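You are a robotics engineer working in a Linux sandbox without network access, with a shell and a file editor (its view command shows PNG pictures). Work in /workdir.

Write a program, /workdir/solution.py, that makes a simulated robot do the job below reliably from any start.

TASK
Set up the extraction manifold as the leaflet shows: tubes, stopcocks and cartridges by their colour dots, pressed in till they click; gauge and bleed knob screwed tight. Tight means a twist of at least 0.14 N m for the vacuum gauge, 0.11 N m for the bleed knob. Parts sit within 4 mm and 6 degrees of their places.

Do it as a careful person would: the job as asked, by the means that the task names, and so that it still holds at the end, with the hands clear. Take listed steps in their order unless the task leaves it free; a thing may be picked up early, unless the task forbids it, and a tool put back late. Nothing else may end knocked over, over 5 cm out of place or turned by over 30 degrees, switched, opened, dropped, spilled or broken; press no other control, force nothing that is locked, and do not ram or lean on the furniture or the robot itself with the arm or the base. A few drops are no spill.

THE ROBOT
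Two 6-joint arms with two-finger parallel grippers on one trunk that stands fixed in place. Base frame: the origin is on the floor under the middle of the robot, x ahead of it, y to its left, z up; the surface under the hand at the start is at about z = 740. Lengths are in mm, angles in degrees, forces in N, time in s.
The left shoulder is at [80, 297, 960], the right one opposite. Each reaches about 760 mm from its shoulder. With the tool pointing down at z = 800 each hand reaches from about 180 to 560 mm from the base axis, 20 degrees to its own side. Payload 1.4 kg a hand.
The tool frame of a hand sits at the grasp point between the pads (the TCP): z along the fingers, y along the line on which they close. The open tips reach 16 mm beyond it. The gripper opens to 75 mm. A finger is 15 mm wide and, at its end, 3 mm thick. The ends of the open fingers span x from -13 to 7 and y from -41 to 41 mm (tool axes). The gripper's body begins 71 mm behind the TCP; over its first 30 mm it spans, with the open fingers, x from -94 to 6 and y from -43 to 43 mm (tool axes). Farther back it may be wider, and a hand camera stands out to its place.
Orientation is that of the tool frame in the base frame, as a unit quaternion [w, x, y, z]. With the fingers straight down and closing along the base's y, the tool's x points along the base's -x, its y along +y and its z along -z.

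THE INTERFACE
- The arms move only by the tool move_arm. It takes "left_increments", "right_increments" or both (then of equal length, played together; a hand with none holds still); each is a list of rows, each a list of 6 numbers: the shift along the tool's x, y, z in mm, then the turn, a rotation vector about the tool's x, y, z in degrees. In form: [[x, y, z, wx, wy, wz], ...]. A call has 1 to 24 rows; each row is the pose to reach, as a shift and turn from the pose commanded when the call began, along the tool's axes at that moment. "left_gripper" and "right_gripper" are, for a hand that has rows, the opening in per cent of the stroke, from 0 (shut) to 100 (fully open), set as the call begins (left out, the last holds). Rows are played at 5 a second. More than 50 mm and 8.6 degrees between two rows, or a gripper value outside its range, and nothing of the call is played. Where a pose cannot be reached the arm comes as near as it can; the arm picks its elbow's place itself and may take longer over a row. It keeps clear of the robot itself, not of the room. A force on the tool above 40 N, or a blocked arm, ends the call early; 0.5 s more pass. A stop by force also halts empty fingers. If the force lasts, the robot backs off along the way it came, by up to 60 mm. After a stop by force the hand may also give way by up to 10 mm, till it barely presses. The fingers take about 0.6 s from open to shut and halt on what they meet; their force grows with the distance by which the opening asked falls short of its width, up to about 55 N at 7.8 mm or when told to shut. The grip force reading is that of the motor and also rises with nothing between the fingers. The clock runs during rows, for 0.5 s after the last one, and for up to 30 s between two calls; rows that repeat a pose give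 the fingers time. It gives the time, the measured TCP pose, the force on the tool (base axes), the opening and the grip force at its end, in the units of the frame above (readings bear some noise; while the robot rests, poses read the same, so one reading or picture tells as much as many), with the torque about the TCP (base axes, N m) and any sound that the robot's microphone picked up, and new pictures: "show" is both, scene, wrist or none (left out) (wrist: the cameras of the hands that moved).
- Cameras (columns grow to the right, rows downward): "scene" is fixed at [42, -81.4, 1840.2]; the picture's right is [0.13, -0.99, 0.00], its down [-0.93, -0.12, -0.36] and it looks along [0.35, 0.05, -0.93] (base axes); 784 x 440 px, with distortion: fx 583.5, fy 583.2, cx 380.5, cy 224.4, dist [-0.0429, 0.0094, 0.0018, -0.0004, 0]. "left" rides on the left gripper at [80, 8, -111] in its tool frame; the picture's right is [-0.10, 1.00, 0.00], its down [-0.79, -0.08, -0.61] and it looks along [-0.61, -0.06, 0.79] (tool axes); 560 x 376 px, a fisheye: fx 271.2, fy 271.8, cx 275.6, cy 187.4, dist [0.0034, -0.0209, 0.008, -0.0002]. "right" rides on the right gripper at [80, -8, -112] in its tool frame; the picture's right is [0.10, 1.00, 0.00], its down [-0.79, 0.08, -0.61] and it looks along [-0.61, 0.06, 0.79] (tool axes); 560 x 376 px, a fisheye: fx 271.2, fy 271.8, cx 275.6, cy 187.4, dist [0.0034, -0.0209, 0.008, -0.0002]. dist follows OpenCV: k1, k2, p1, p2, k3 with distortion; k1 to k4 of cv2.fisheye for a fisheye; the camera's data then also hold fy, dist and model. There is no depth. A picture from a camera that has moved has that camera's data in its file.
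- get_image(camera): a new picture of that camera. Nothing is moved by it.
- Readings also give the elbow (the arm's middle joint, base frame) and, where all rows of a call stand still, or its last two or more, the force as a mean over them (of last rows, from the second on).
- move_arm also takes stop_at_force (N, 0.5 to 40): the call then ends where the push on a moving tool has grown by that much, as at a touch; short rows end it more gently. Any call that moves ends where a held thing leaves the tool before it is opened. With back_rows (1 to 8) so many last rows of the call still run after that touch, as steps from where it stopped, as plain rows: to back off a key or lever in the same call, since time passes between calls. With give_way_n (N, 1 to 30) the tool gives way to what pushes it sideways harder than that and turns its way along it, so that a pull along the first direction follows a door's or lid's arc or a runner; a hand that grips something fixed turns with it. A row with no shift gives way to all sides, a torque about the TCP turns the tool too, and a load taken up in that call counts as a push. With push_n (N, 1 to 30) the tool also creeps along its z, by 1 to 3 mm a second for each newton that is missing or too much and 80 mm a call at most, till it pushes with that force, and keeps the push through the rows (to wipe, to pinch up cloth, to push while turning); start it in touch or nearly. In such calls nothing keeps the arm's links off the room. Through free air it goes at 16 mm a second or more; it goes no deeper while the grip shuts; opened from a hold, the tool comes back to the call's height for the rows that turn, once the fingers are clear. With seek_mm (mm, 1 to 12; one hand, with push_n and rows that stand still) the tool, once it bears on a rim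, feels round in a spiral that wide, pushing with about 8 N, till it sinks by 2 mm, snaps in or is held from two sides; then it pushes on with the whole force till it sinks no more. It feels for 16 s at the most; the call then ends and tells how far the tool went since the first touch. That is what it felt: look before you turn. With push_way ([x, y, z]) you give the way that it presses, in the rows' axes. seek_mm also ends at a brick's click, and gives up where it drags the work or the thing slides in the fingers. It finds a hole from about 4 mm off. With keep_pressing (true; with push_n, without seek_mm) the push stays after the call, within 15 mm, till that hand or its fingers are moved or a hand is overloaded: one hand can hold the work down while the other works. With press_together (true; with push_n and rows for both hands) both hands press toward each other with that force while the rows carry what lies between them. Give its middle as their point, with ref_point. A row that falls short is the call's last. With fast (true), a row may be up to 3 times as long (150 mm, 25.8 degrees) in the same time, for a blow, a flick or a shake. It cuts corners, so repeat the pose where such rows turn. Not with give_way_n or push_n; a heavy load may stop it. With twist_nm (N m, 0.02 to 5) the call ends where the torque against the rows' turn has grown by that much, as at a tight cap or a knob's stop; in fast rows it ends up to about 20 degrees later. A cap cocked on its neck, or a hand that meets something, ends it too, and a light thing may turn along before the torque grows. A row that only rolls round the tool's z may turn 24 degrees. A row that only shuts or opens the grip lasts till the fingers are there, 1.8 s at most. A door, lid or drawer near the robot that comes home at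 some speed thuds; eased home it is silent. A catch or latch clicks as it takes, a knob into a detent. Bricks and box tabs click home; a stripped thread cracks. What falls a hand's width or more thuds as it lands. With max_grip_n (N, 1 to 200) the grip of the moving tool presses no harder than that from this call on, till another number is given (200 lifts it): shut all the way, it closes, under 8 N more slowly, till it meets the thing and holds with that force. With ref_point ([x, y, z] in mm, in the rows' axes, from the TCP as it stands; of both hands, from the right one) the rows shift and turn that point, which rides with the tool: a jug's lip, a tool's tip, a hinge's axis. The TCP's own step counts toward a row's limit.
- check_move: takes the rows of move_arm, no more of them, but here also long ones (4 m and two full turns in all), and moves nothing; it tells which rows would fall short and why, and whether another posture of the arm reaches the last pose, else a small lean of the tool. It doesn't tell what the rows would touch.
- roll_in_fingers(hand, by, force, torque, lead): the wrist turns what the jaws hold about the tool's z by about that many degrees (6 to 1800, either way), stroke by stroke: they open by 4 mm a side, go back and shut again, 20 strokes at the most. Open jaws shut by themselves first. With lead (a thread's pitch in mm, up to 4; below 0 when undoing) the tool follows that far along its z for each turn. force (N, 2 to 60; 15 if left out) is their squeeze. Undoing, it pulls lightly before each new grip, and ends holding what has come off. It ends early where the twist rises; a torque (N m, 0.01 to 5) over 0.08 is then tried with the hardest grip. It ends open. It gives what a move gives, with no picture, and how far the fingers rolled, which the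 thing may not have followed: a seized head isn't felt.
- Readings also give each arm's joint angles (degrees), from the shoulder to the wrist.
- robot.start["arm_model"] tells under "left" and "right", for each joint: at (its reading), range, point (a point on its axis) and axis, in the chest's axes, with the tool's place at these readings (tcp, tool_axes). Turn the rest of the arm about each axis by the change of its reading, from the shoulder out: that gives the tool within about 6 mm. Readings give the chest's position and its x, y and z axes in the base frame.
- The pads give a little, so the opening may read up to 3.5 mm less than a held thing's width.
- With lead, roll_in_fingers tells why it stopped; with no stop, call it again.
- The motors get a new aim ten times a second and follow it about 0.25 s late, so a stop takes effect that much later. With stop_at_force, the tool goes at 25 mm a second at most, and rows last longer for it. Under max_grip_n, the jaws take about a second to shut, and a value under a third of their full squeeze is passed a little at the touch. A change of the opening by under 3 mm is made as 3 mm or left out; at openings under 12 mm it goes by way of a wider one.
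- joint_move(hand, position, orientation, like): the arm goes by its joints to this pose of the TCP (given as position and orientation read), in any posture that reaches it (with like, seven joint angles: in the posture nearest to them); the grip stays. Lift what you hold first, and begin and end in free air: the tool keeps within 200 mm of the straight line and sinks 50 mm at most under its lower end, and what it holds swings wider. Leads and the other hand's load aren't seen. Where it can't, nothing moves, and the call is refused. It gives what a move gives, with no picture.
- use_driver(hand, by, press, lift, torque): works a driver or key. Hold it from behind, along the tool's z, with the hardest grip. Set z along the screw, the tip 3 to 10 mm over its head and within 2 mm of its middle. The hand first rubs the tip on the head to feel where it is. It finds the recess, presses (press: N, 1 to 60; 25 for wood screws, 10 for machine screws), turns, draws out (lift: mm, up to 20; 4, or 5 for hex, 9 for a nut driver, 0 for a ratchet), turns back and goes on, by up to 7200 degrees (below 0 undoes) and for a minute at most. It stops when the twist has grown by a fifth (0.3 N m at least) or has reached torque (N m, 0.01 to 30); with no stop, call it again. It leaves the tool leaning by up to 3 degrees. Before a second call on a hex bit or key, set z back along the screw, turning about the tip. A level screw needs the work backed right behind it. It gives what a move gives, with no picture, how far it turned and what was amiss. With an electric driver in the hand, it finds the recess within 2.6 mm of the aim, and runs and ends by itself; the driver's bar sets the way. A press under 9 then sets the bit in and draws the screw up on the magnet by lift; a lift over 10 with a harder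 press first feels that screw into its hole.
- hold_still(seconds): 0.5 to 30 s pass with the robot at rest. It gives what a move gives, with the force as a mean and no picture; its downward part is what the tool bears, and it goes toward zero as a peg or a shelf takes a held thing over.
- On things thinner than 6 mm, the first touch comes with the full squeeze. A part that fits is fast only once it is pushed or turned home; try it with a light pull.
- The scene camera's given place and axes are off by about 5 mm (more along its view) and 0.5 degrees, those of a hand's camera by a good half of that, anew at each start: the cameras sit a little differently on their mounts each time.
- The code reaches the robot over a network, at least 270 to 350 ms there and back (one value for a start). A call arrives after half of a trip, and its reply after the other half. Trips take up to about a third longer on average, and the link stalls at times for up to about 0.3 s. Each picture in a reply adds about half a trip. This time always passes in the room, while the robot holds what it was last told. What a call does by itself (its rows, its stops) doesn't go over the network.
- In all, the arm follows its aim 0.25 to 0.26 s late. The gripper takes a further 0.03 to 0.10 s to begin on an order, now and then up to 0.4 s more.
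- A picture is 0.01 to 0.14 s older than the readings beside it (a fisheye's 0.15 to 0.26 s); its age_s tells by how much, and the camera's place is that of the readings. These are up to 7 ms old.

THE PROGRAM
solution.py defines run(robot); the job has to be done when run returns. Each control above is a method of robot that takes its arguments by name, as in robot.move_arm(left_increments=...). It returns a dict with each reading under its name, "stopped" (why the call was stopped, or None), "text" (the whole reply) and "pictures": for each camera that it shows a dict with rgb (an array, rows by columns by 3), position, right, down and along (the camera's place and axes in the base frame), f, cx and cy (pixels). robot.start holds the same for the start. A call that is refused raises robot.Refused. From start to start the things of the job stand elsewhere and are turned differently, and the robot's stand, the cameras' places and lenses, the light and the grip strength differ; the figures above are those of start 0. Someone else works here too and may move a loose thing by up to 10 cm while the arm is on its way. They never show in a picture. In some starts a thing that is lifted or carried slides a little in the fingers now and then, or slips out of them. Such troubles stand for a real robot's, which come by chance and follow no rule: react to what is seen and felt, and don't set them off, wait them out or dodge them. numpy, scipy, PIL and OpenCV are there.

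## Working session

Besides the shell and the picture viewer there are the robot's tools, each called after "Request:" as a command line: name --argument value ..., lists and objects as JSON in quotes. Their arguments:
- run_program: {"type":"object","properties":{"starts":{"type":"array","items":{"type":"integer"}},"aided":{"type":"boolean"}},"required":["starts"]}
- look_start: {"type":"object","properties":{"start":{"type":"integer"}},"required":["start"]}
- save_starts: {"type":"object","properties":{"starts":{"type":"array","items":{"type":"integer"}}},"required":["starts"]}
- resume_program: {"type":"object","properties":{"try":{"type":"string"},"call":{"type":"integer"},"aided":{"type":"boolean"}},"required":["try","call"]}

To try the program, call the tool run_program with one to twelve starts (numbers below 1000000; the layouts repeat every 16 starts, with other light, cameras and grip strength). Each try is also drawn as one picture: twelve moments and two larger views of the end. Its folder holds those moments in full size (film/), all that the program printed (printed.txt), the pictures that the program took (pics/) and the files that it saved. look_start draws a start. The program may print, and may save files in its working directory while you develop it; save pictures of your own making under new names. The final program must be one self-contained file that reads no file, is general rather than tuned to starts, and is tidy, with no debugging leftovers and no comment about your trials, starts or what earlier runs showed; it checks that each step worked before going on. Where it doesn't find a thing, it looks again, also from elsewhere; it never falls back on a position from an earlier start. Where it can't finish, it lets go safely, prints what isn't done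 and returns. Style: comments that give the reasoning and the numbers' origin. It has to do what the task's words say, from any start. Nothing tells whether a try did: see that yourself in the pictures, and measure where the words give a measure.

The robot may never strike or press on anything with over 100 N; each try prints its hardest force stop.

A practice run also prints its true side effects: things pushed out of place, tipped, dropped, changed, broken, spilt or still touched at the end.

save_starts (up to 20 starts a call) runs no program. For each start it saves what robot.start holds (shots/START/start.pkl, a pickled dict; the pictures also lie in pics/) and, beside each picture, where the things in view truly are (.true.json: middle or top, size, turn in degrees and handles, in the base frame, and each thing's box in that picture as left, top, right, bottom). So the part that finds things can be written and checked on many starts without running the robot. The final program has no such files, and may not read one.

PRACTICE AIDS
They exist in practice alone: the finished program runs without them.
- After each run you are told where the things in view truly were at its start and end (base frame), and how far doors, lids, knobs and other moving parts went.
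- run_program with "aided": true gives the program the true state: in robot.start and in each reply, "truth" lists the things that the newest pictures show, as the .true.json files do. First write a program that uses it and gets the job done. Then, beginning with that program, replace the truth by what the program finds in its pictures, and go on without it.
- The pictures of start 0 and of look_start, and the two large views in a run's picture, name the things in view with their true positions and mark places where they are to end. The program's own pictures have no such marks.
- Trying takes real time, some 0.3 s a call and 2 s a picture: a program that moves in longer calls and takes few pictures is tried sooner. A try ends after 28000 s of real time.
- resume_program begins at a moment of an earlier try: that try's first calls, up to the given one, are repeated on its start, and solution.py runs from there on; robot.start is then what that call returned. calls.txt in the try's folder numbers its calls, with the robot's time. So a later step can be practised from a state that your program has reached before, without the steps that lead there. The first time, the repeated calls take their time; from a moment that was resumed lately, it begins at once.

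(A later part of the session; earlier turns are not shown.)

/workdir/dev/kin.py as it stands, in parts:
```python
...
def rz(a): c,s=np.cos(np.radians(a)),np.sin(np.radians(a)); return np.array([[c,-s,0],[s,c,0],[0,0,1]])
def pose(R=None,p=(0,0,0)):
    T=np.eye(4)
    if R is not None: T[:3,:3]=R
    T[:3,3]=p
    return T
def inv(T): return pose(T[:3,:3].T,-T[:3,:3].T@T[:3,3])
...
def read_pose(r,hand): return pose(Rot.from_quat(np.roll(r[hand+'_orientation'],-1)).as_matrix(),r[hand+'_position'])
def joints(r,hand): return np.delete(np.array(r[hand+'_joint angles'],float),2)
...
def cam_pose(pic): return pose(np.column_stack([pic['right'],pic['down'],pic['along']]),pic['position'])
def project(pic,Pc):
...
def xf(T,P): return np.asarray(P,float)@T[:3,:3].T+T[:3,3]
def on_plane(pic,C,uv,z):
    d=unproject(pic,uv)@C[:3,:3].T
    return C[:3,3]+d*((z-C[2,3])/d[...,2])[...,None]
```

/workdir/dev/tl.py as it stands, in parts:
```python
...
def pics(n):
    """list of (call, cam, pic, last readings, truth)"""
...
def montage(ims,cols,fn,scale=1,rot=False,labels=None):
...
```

View /workdir/v/a.png

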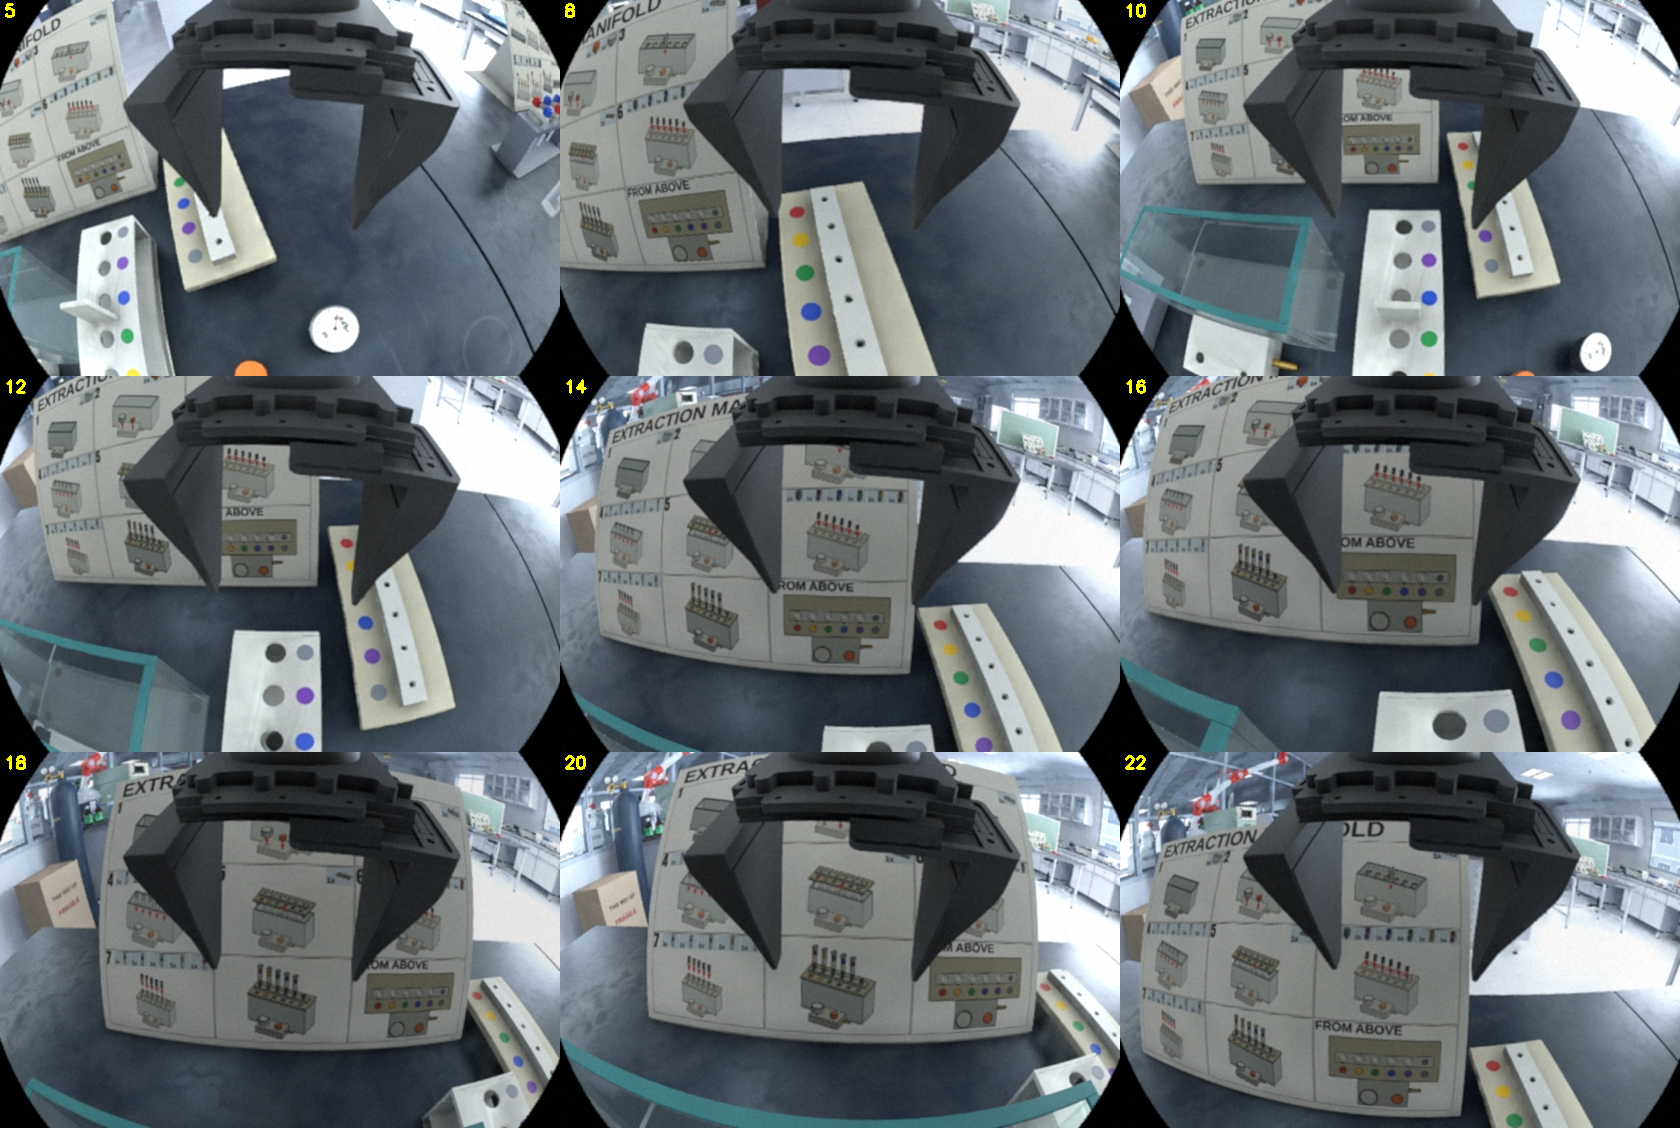

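View /workdir/v/b.png

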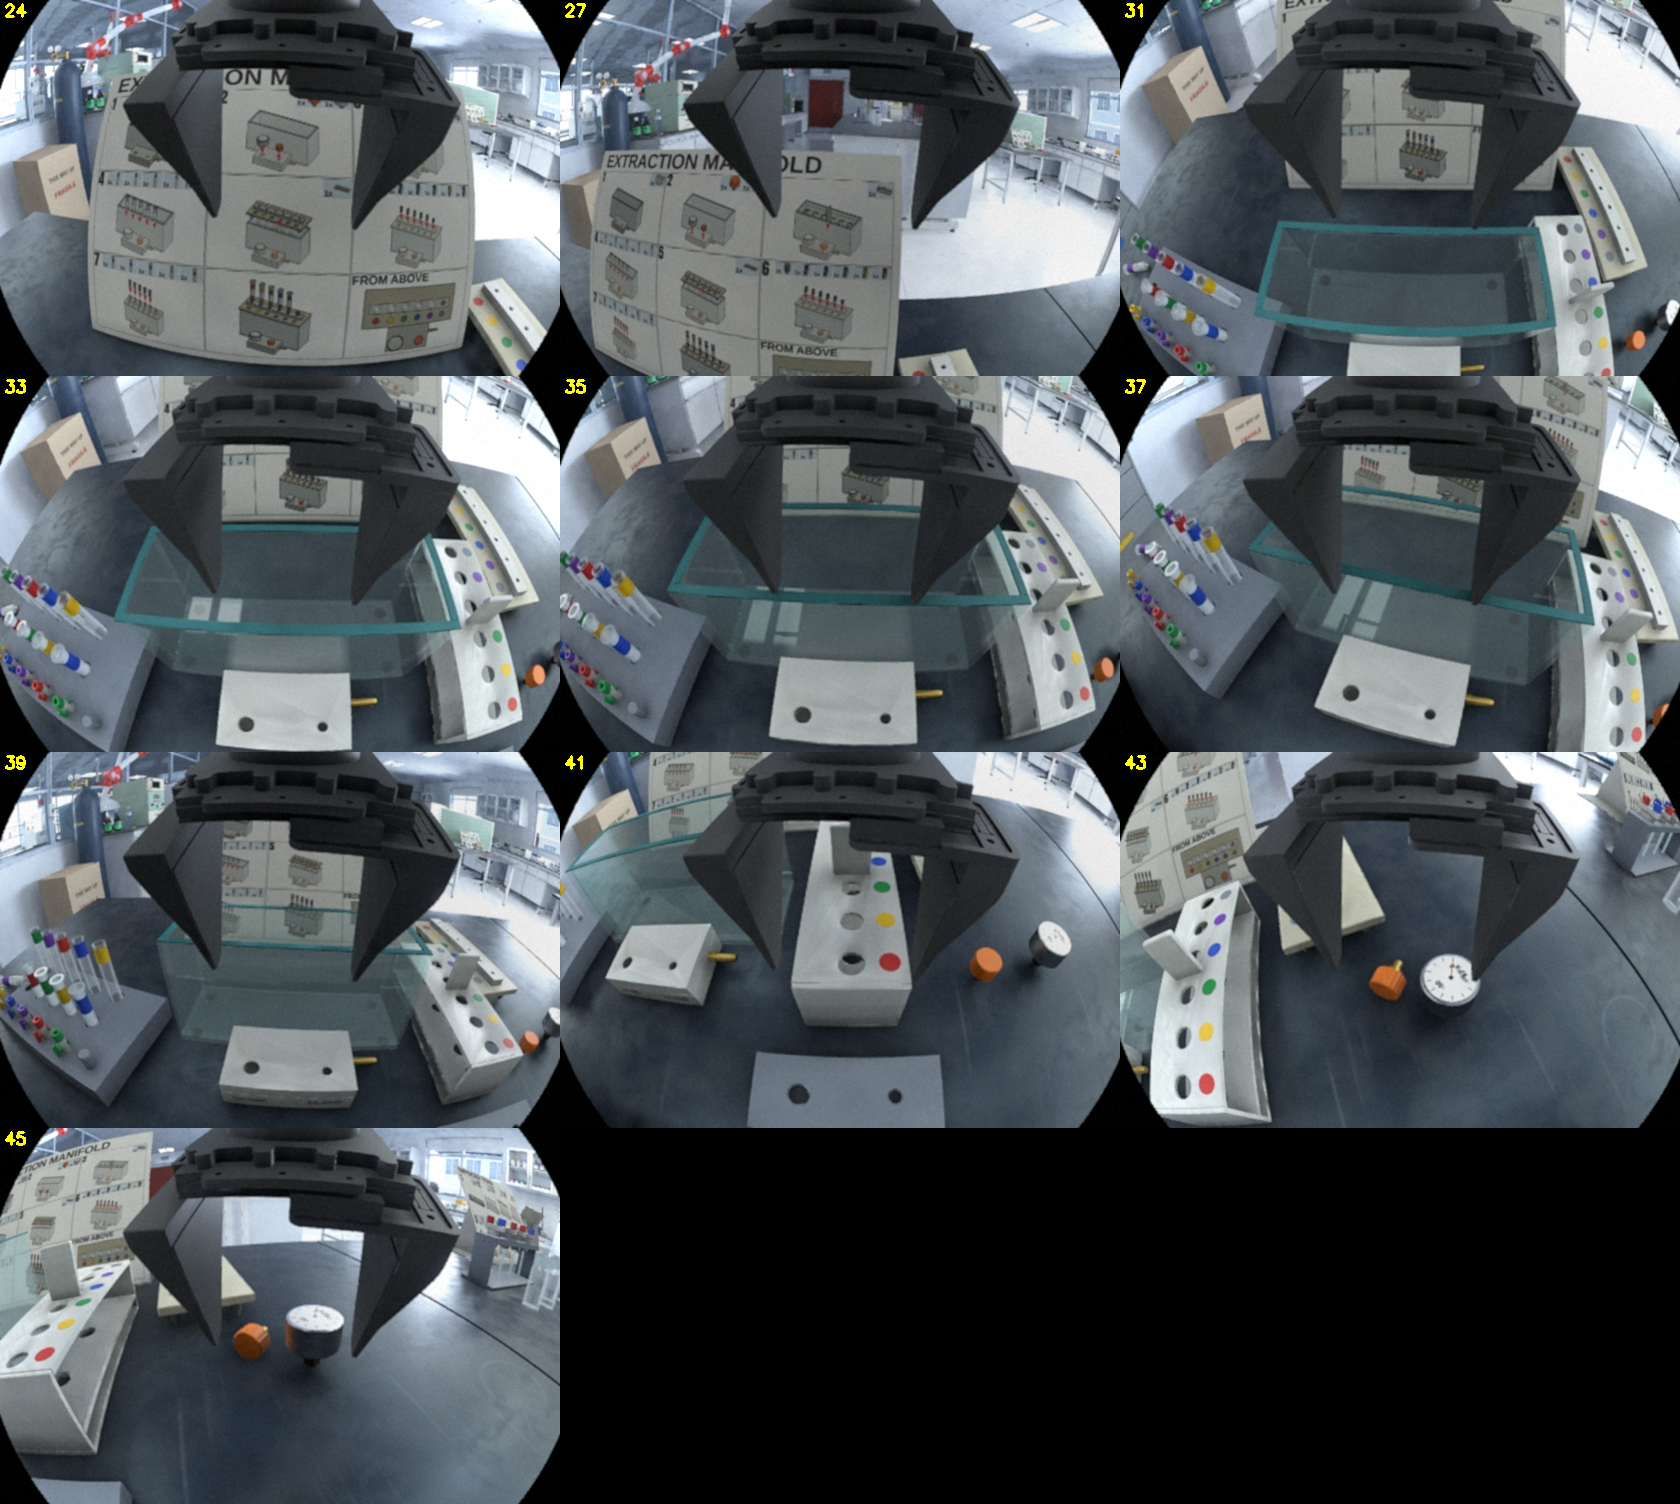

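View /workdir/v/c.png

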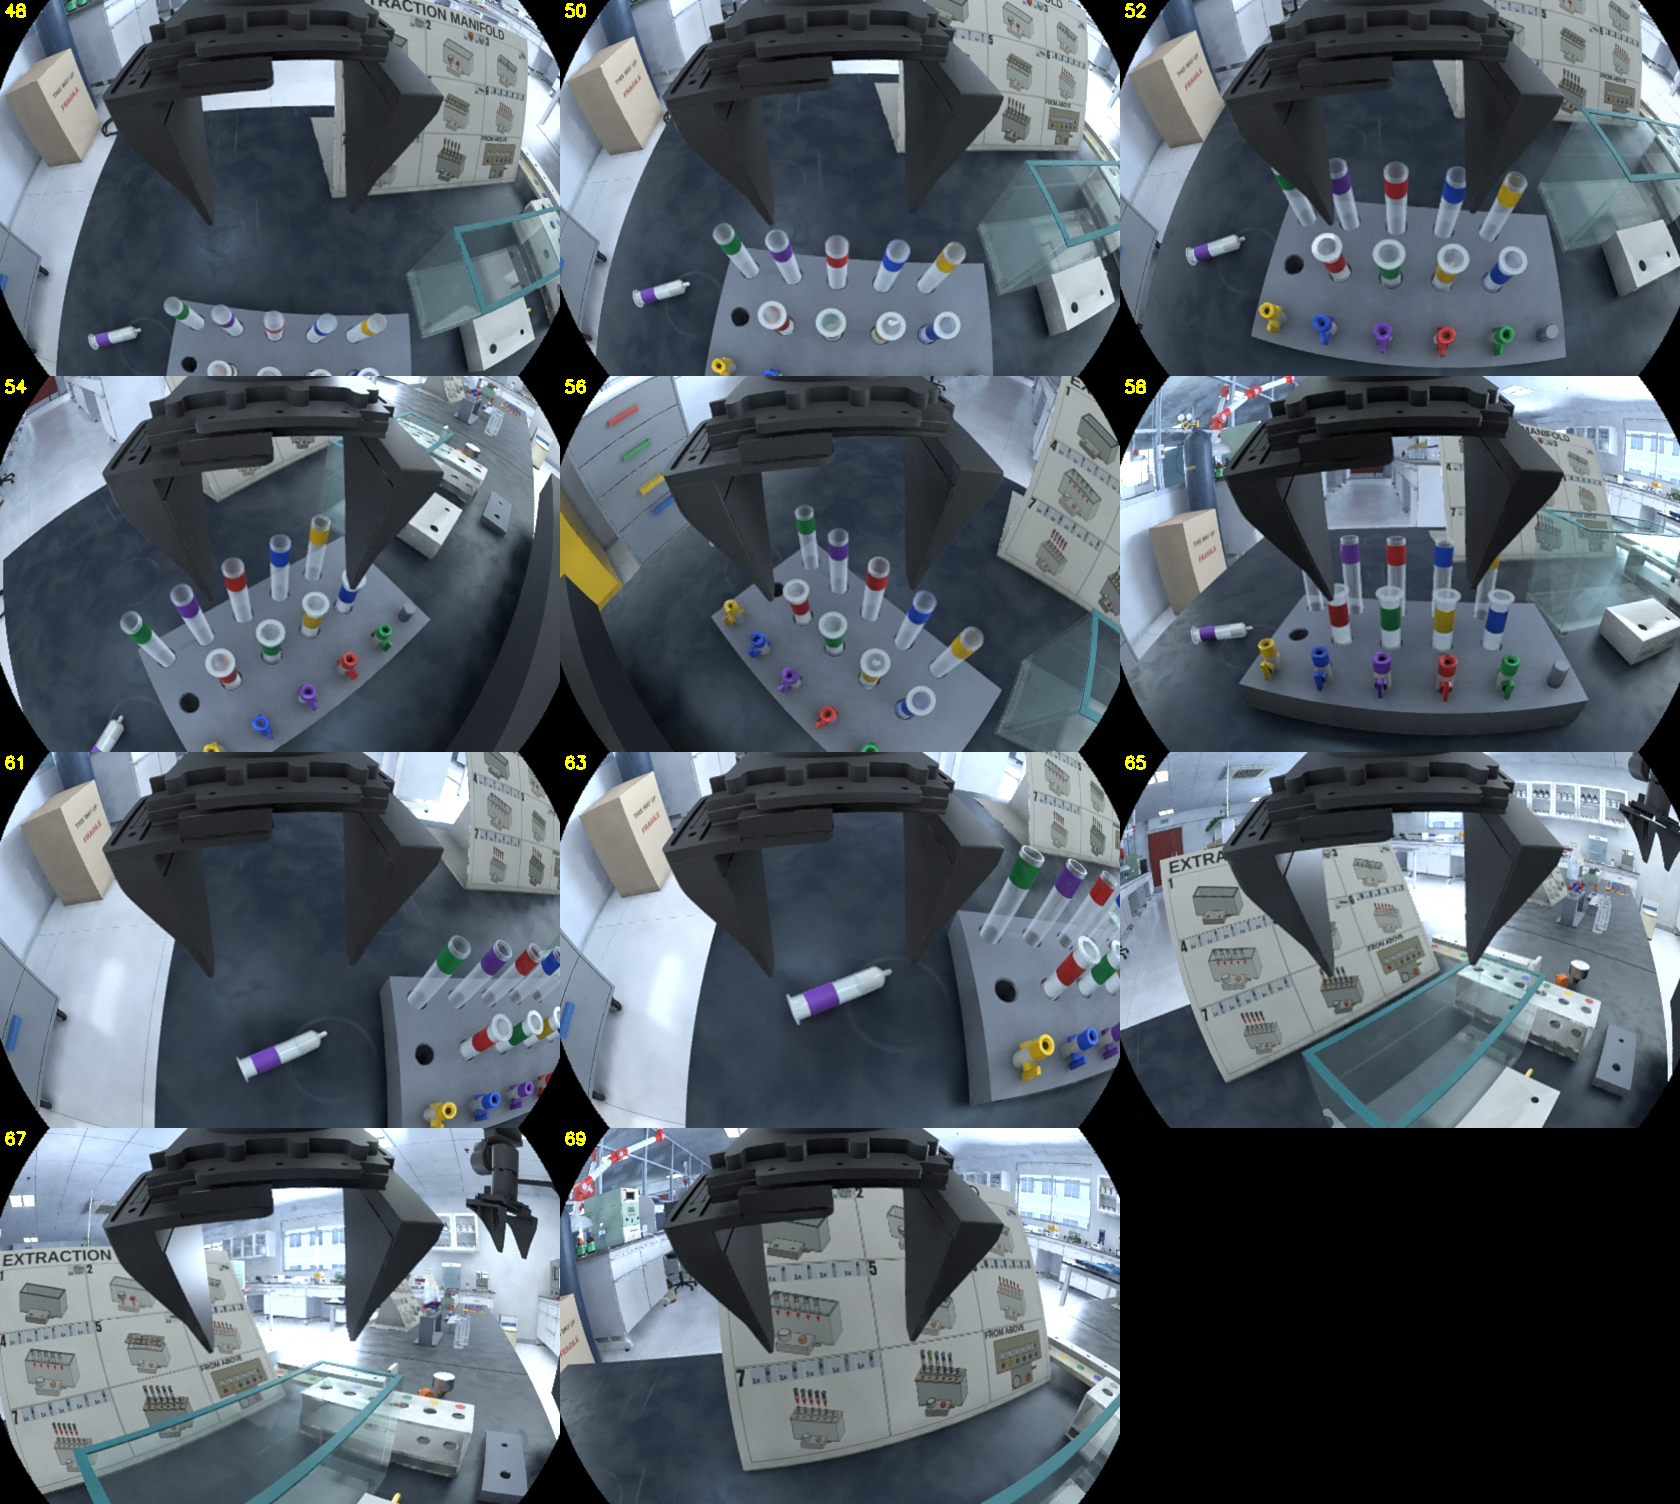

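```bash
cd /workdir/dev; python3 - <<'E'
from tl import *
P={p[0]:p[2]['rgb'][::-1,::-1] for p in pics(4) if p[1]!='scene'}
def c(i,x,y,w=130,h=100): return np.clip(P[i][y:y+h,x:x+w].astype(float)*(1.5 if i<30 else 1),0,255).astype(np.uint8)
montage([c(20,215,185),c(16,215,160),c(16,215,65),c(22,215,160),c(58,100,240),c(58,330,240),c(63,430,250),c(45,225,160),c(43,240,180)],3,'a',4.2)
E
```

```text
(no output)
```

View /workdir/v/a.png

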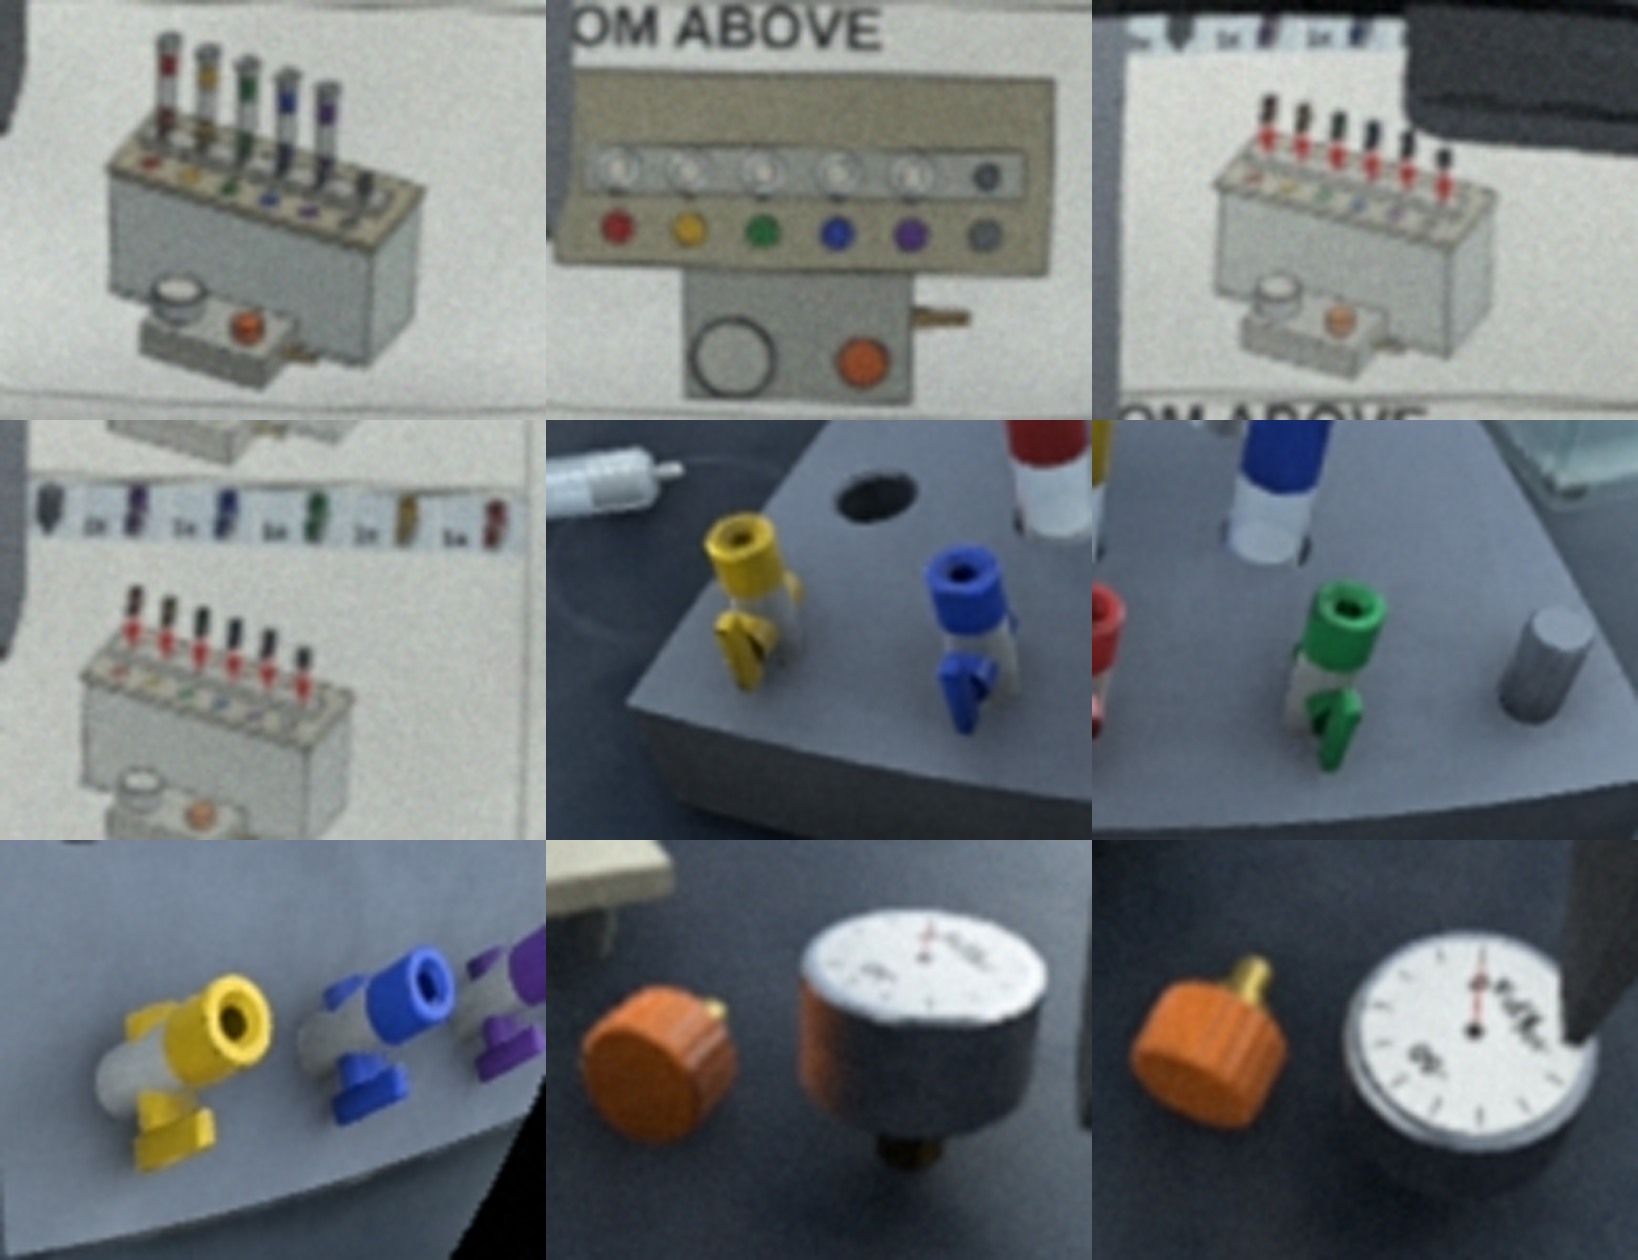

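```bash
cd /workdir/dev; cat > ba0.py <<'E'
from tl import *
from scipy.optimize import least_squares
P={p[0]:p for p in pics(4) if p[0]>0}
# hand-picked points in the montages (turned by 180 degrees)
O={
5:((0,0),dict(rh5=(106,238),rh4=(104,268),rh2=(107,339),rd5=(123,232),rd4=(122,263),rd3=(124,298),rd2=(127,336),ld2=(179,182),ld3=(183,203),ld4=(188,228),ld5=(195,256),lh5=(219,241),lcA=(185,287),lcB=(276,256),gauge=(334,329),tFR=(21,247))),
8:((560,0),dict(ld0=(797,212),ld1=(800,240),ld2=(805,273),ld3=(811,312),ld4=(819,355),lh0=(825,199),lh1=(831,226),lh2=(839,259),lh3=(849,298),lh4=(860,343),lcC=(864,182),lbD=(810,189),lbC=(833,186),rh5=(683,351),rd5=(713,354),rcD=(646,324),rcC=(733,329),fBR=(765,267))),
10:((1120,0),dict(rh5=(1404,227),rh4=(1403,260),rh3=(1402,297),rh2=(1399,339),rd5=(1428,227),rd4=(1429,260),rd3=(1429,298),rd2=(1429,339),rcD=(1369,210),rcC=(1441,210),tFL=(1147,207),tFR=(1311,218),tNR=(1292,336),ld0=(1463,146),ld1=(1468,165),ld4=(1485,236),ld5=(1492,265),lh4=(1511,227),lh5=(1520,257),hk=(1200,357),gauge=(1596,351),fBR=(1438,182),fBL=(1196,183),lcA=(1478,295),lcB=(1559,281),lcD=(1447,132))),
12:((0,376),dict(rh5=(275,652),rh4=(273,695),rh3=(272,741),rd5=(305,652),rd4=(305,695),rd3=(305,741),rcD=(235,631),rcC=(319,631),tFR=(156,656),ld0=(346,543),ld3=(365,622),ld4=(372,656),ld5=(378,691),lh2=(387,584),lh3=(394,613),lh4=(403,647),lh5=(411,684),lcA=(361,728),lcB=(454,706),lcD=(328,526),fBR=(317,586),fBL=(57,581),lbA=(402,705),lbB=(427,700))),
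14:((560,376),dict(ld0=(940,625),ld1=(950,649),ld2=(961,678),ld3=(972,709),lh0=(967,618),lh1=(978,640),lh2=(991,666),lh3=(1004,695),lh4=(1017,727),lcD=(919,607),fBR=(909,673),fBL=(602,636),rcD=(826,726),rcC=(931,726))),
31:((1120,0),dict(tFL=(1278,222),tFR=(1534,226),tNR=(1556,325),tNL=(1256,314),fBL=(1289,186),fBR=(1553,190),knob=(1635,340),rd0=(1607,372),rd1=(1603,343),rd2=(1598,312),rd4=(1587,255),rd5=(1579,229))),
33:((0,376),dict(tFL=(152,527),tFR=(430,535),tNR=(459,626),tNL=(116,617),hg=(246,723),hk=(322,726),bFL=(223,671),bFR=(349,674),knob=(536,676),rd0=(512,704),rd1=(506,670),rd2=(497,636),plug=(88,721))),
35:((560,376),dict(tNR=(1029,602),tNL=(668,590),hg=(802,714),hk=(885,718),bFL=(778,657),bFR=(914,662),bNL=(770,738),bNR=(916,743),rd0=(1084,693),rd1=(1075,658),rd2=(1065,625),plug=(635,709))),
37:((1120,376),dict(tNR=(1593,623),tNL=(1249,547),hg=(1350,692),hk=(1429,714),bFL=(1342,635),bFR=(1469,665),bNL=(1315,707),bNR=(1457,743),rd0=(1636,734),rd1=(1635,695),rd2=(1631,658),plug=(1196,654))),
39:((0,752),dict(tNL=(157,939),tNR=(430,954),hg=(251,1067),hk=(327,1070),bFL=(230,1025),bFR=(352,1030),bNL=(220,1083),bNR=(357,1088),rd0=(508,1042),rd1=(495,1019),plug=(85,1054),knob=(529,1040))),
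41:((560,752),dict(rd0=(889,961),rd1=(884,919),rd2=(882,886),rd3=(878,861),rh0=(852,962),rh1=(851,920),rh2=(851,887),rcA=(792,989),rcB=(911,988),rfA=(806,1024),rfB=(897,1026),hg=(627,962),hk=(672,965),bNL=(606,970),bNR=(702,977),bFL=(632,926),bFR=(712,923),sg=(798,1093),sk=(895,1096),sFL=(755,1052),sFR=(940,1055),knob=(986,959),gauge=(1054,938),tNL=(568,866))),
43:((1120,752),dict(rd0=(1206,1083),rd1=(1206,1031),rd2=(1209,987),rd3=(1214,950),rd4=(1220,919),rd5=(1227,895),rh0=(1183,1086),rh1=(1182,1038),rh2=(1185,995),gauge=(1451,977),rtA=(1145,938),rtB=(1172,928),lcA=(1284,945),lcB=(1385,912))),
45:((0,1128),dict(rd0=(44,1354),rd1=(66,1324),rd2=(85,1302),rh0=(16,1359),rh1=(39,1329),gauge=(316,1315),rcB=(52,1370),rfB=(96,1450),rtA=(42,1244),rtB=(69,1240),lcA=(158,1307),lcB=(254,1291))),
}
names=sorted({n for _,d in O.values() for n in d})
obs=[(i,names.index(n),(559-(u-o[0]),375-(v-o[1]))) for i,(o,d) in O.items() for n,(u,v) in d.items()]
ids=list(O)
def cam(i,x): return cam_pose(P[i][2])@pose(Rot.from_rotvec(x[:3],degrees=True).as_matrix(),x[3:])
X0=[]
for k,n in enumerate(names):
    i,_,uv=[o for o in obs if o[1]==k][0]
    X0.append(on_plane(P[i][2],cam_pose(P[i][2]),uv,{'t':875,'r':810,'f':740}.get(n[0],775)))
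X0=np.array(X0)
rack=pose(rz(4),(404,-276,740)); lid=pose(rz(-172),(564,-378,740))
def res(x):
    c=x[:6*len(ids)].reshape(-1,6); X=x[6*len(ids):].reshape(-1,3)
    C={i:inv(cam(i,c[k])) for k,i in enumerate(ids)}
    r=[project(P[i][2],xf(C[i],X[k]))-uv for i,k,uv in obs]
    g=lambda n:X[names.index(n)]
    a=[xf(inv(rack),g('rfA'))-[-109,36,0],xf(inv(rack),g('rfB'))-[-109,-36,0],xf(inv(rack),g('rcC'))[:2]-[109,-36],xf(inv(rack),g('rcD'))[:2]-[109,36],[g('lh%d'%k)[2]-782 for k in range(6)],[g('rtA')[2]-848,g('rtB')[2]-848,g('fBR')[2]-740,g('fBL')[2]-740],
       xf(inv(lid),g('lcA'))[:2]-[122,-48],xf(inv(lid),g('lcC'))[:2]-[-122,48]]
    return np.concatenate([np.ravel(r),(c/[5,5,5,15,15,15]).ravel(),(X-X0).ravel()/300]+a)
s=least_squares(res,np.r_[np.zeros(6*len(ids)),X0.ravel()],loss='soft_l1',x_scale='jac',max_nfev=60)
c=s.x[:6*len(ids)].reshape(-1,6); X=s.x[6*len(ids):].reshape(-1,3)
print('rms',np.sqrt(np.mean(res(s.x)[:2*len(obs)]**2)))
np.set_printoptions(precision=1)
for k,i in enumerate(ids):
    Tr=read_pose(P[i][3],'right'); E=inv(Tr)@cam(i,c[k])@inv(cam_pose(P[i][2]))@Tr
    print(i,'tool err',Rot.from_matrix(E[:3,:3]).as_rotvec(degrees=True),E[:3,3],joints(P[i][3],'right'))
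for n,x in zip(names,X):
    print(n,x if n[0] not in 'rl' else xf(inv(rack if n[0]=='r' else lid),x),end='; ')
pickle.dump({i:cam(i,c[k]) for k,i in enumerate(ids)},open('cams4.pkl','wb'))
E
time python3 ba0.py
```

```text
rms 2.4930058403152175
5 tool err [-1.6 -0.2 -0.3] [-2.1  1.5 -2.5] [-22.4  38.1  71.7  70.2  90.   -2.3]
8 tool err [-1.6 -0.1 -0.5] [-0.1  0.   2.9] [-9.2 65.  29.  76.1 90.   0.7]
10 tool err [-1.1  0.1 -0.1] [-1.6  2.8 -0.3] [ 2.7 35.6 71.4 72.9 89.9  2.6]
12 tool err [-1.7  0.1 -0.3] [-0.8  0.6 -0.5] [ 2.4 54.  44.  82.  89.9  2.5]
14 tool err [-1.1  0.6 -0.3] [ 1.2  1.1 -1.4] [ 7.1 43.7 62.5 54.2 92.2  6.7]
31 tool err [-0.6  0.5 -0.2] [-1.1  4.   5. ] [27.4 44.7 49.5 85.7 90.  27.2]
33 tool err [-0.1 -0.3 -0.1] [-0.2  3.   5.1] [29.9 35.1 76.9 68.1 90.  29.8]
35 tool err [-0.4  0.1  0.2] [-1.3  0.8  4.3] [31.7 31.2 86.9 59.8 91.7 30.9]
37 tool err [-0.3  0.  -0.1] [-0.6  2.   4.4] [33.8 29.5 89.6 58.2 92.7 21.1]
39 tool err [ 0.   0.3 -0.5] [2.8 2.8 5.8] [ 45.    3.7 119.4  38.8 107.1  42. ]
41 tool err [-1.4 -0.9 -0.2] [-0.2  1.6 -0.3] [  4.1  13.  126.3  40.5  90.2   4.4]
43 tool err [-3.2 -0.4 -0.5] [-1.6 -1.1  0.5] [-24.4  29.9 101.7  48.2  90.1  -4.4]
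45 tool err [-2.2 -0.9  0.3] [ 0.6  0.9 -0.2] [-29.2   9.3 141.2   4.9  86.4  -8. ]
bFL [356.5 -34.4 770.4]; bFR [ 364.4 -147.2  771.6]; bNL [288.8 -42.5 774.9]; bNR [ 300.3 -152.3  767.3]; fBL [566.6 114.8 739.9]; fBR [ 600.1 -303.7  740.4]; gauge [ 366.5 -474.5  779. ]; hg [312.2 -62.2 770. ]; hk [ 315.7 -125.1  772.1]; knob [ 346.7 -394.3  764.9]; lbA [108.   -8.8  33.4]; lbB [108.6  17.5  32.8]; lbC [-110.1   11.5   34.4]; lbD [-110.3  -12.9   34.8]; lcA [121.2 -46.9  28. ]; lcB [120.6  49.1  28. ]; lcC [-121.9   48.3   23.1]; lcD [-112.6  -48.9   34. ]; ld0 [-87.2 -29.3  28.5]; ld1 [-50.4 -29.4  29.9]; ld2 [-15.1 -28.9  29.6]; ld3 [ 19.7 -28.8  29.7]; ld4 [ 55.  -28.5  28.9]; ld5 [ 90.6 -27.9  29.1]; lh0 [-83.8  -0.6  42. ]; lh1 [-50.1  -0.7  41.9]; lh2 [-15.5  -0.1  42.1]; lh3 [18.8  0.  41.9]; lh4 [54.1 -0.1 42. ]; lh5 [90.8  0.8 41.7]; plug [272.7  82.2 783.1]; rcA [-116.1   33.3   70.8]; rcB [-106.9  -35.5   59.9]; rcC [108.9 -36.   59. ]; rcD [108.6  36.9  58.3]; rd0 [-89.5 -22.6  60.5]; rd1 [-53.8 -22.8  60.5]; rd2 [-17.6 -22.9  60.5]; rd3 [ 17.7 -23.   61. ]; rd4 [ 53.6 -23.2  61.5]; rd5 [ 90.2 -23.2  59.6]; rfA [-109.2   36.    -0.1]; rfB [-108.9  -35.6    0.9]; rh0 [-90.6   0.7  60.3]; rh1 [-55.    1.4  60.6]; rh2 [-18.8   1.7  60.6]; rh3 [17.2 -0.1 65.7]; rh4 [53.9  0.8 59.8]; rh5 [91.1  1.2 56.7]; rtA [  4.6  16.  108.4]; rtB [  4.7 -12.7 106.6]; sFL [ 255.1 -225.3  776.2]; sFR [ 263.8 -342.3  774.2]; sg [ 233.8 -256.8  775.6]; sk [ 237.1 -313.7  774.7]; tFL [445.5  36.4 852.9]; tFR [ 459.5 -200.1  859. ]; tNL [355.6  25.1 859.9]; tNR [ 372.  -208.2  858.4]; 
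real	0m23.990s
user	0m27.709s
sys	0m0.224s
```

```bash
cd /workdir/dev; python3 - <<'E'
from tl import *
P={p[0]:p[2]['rgb'][::-1,::-1] for p in pics(4) if p[1]!='scene'}
def c(i,x,y,w=200,h=170): return P[i][y:y+h,x:x+w]
montage([c(45,0,105,280,235),c(41,130,60,280,235),c(12,215,135,280,235),c(39,150,141,280,235)],2,'a',2.9)
E
```

```text
(no output)
```

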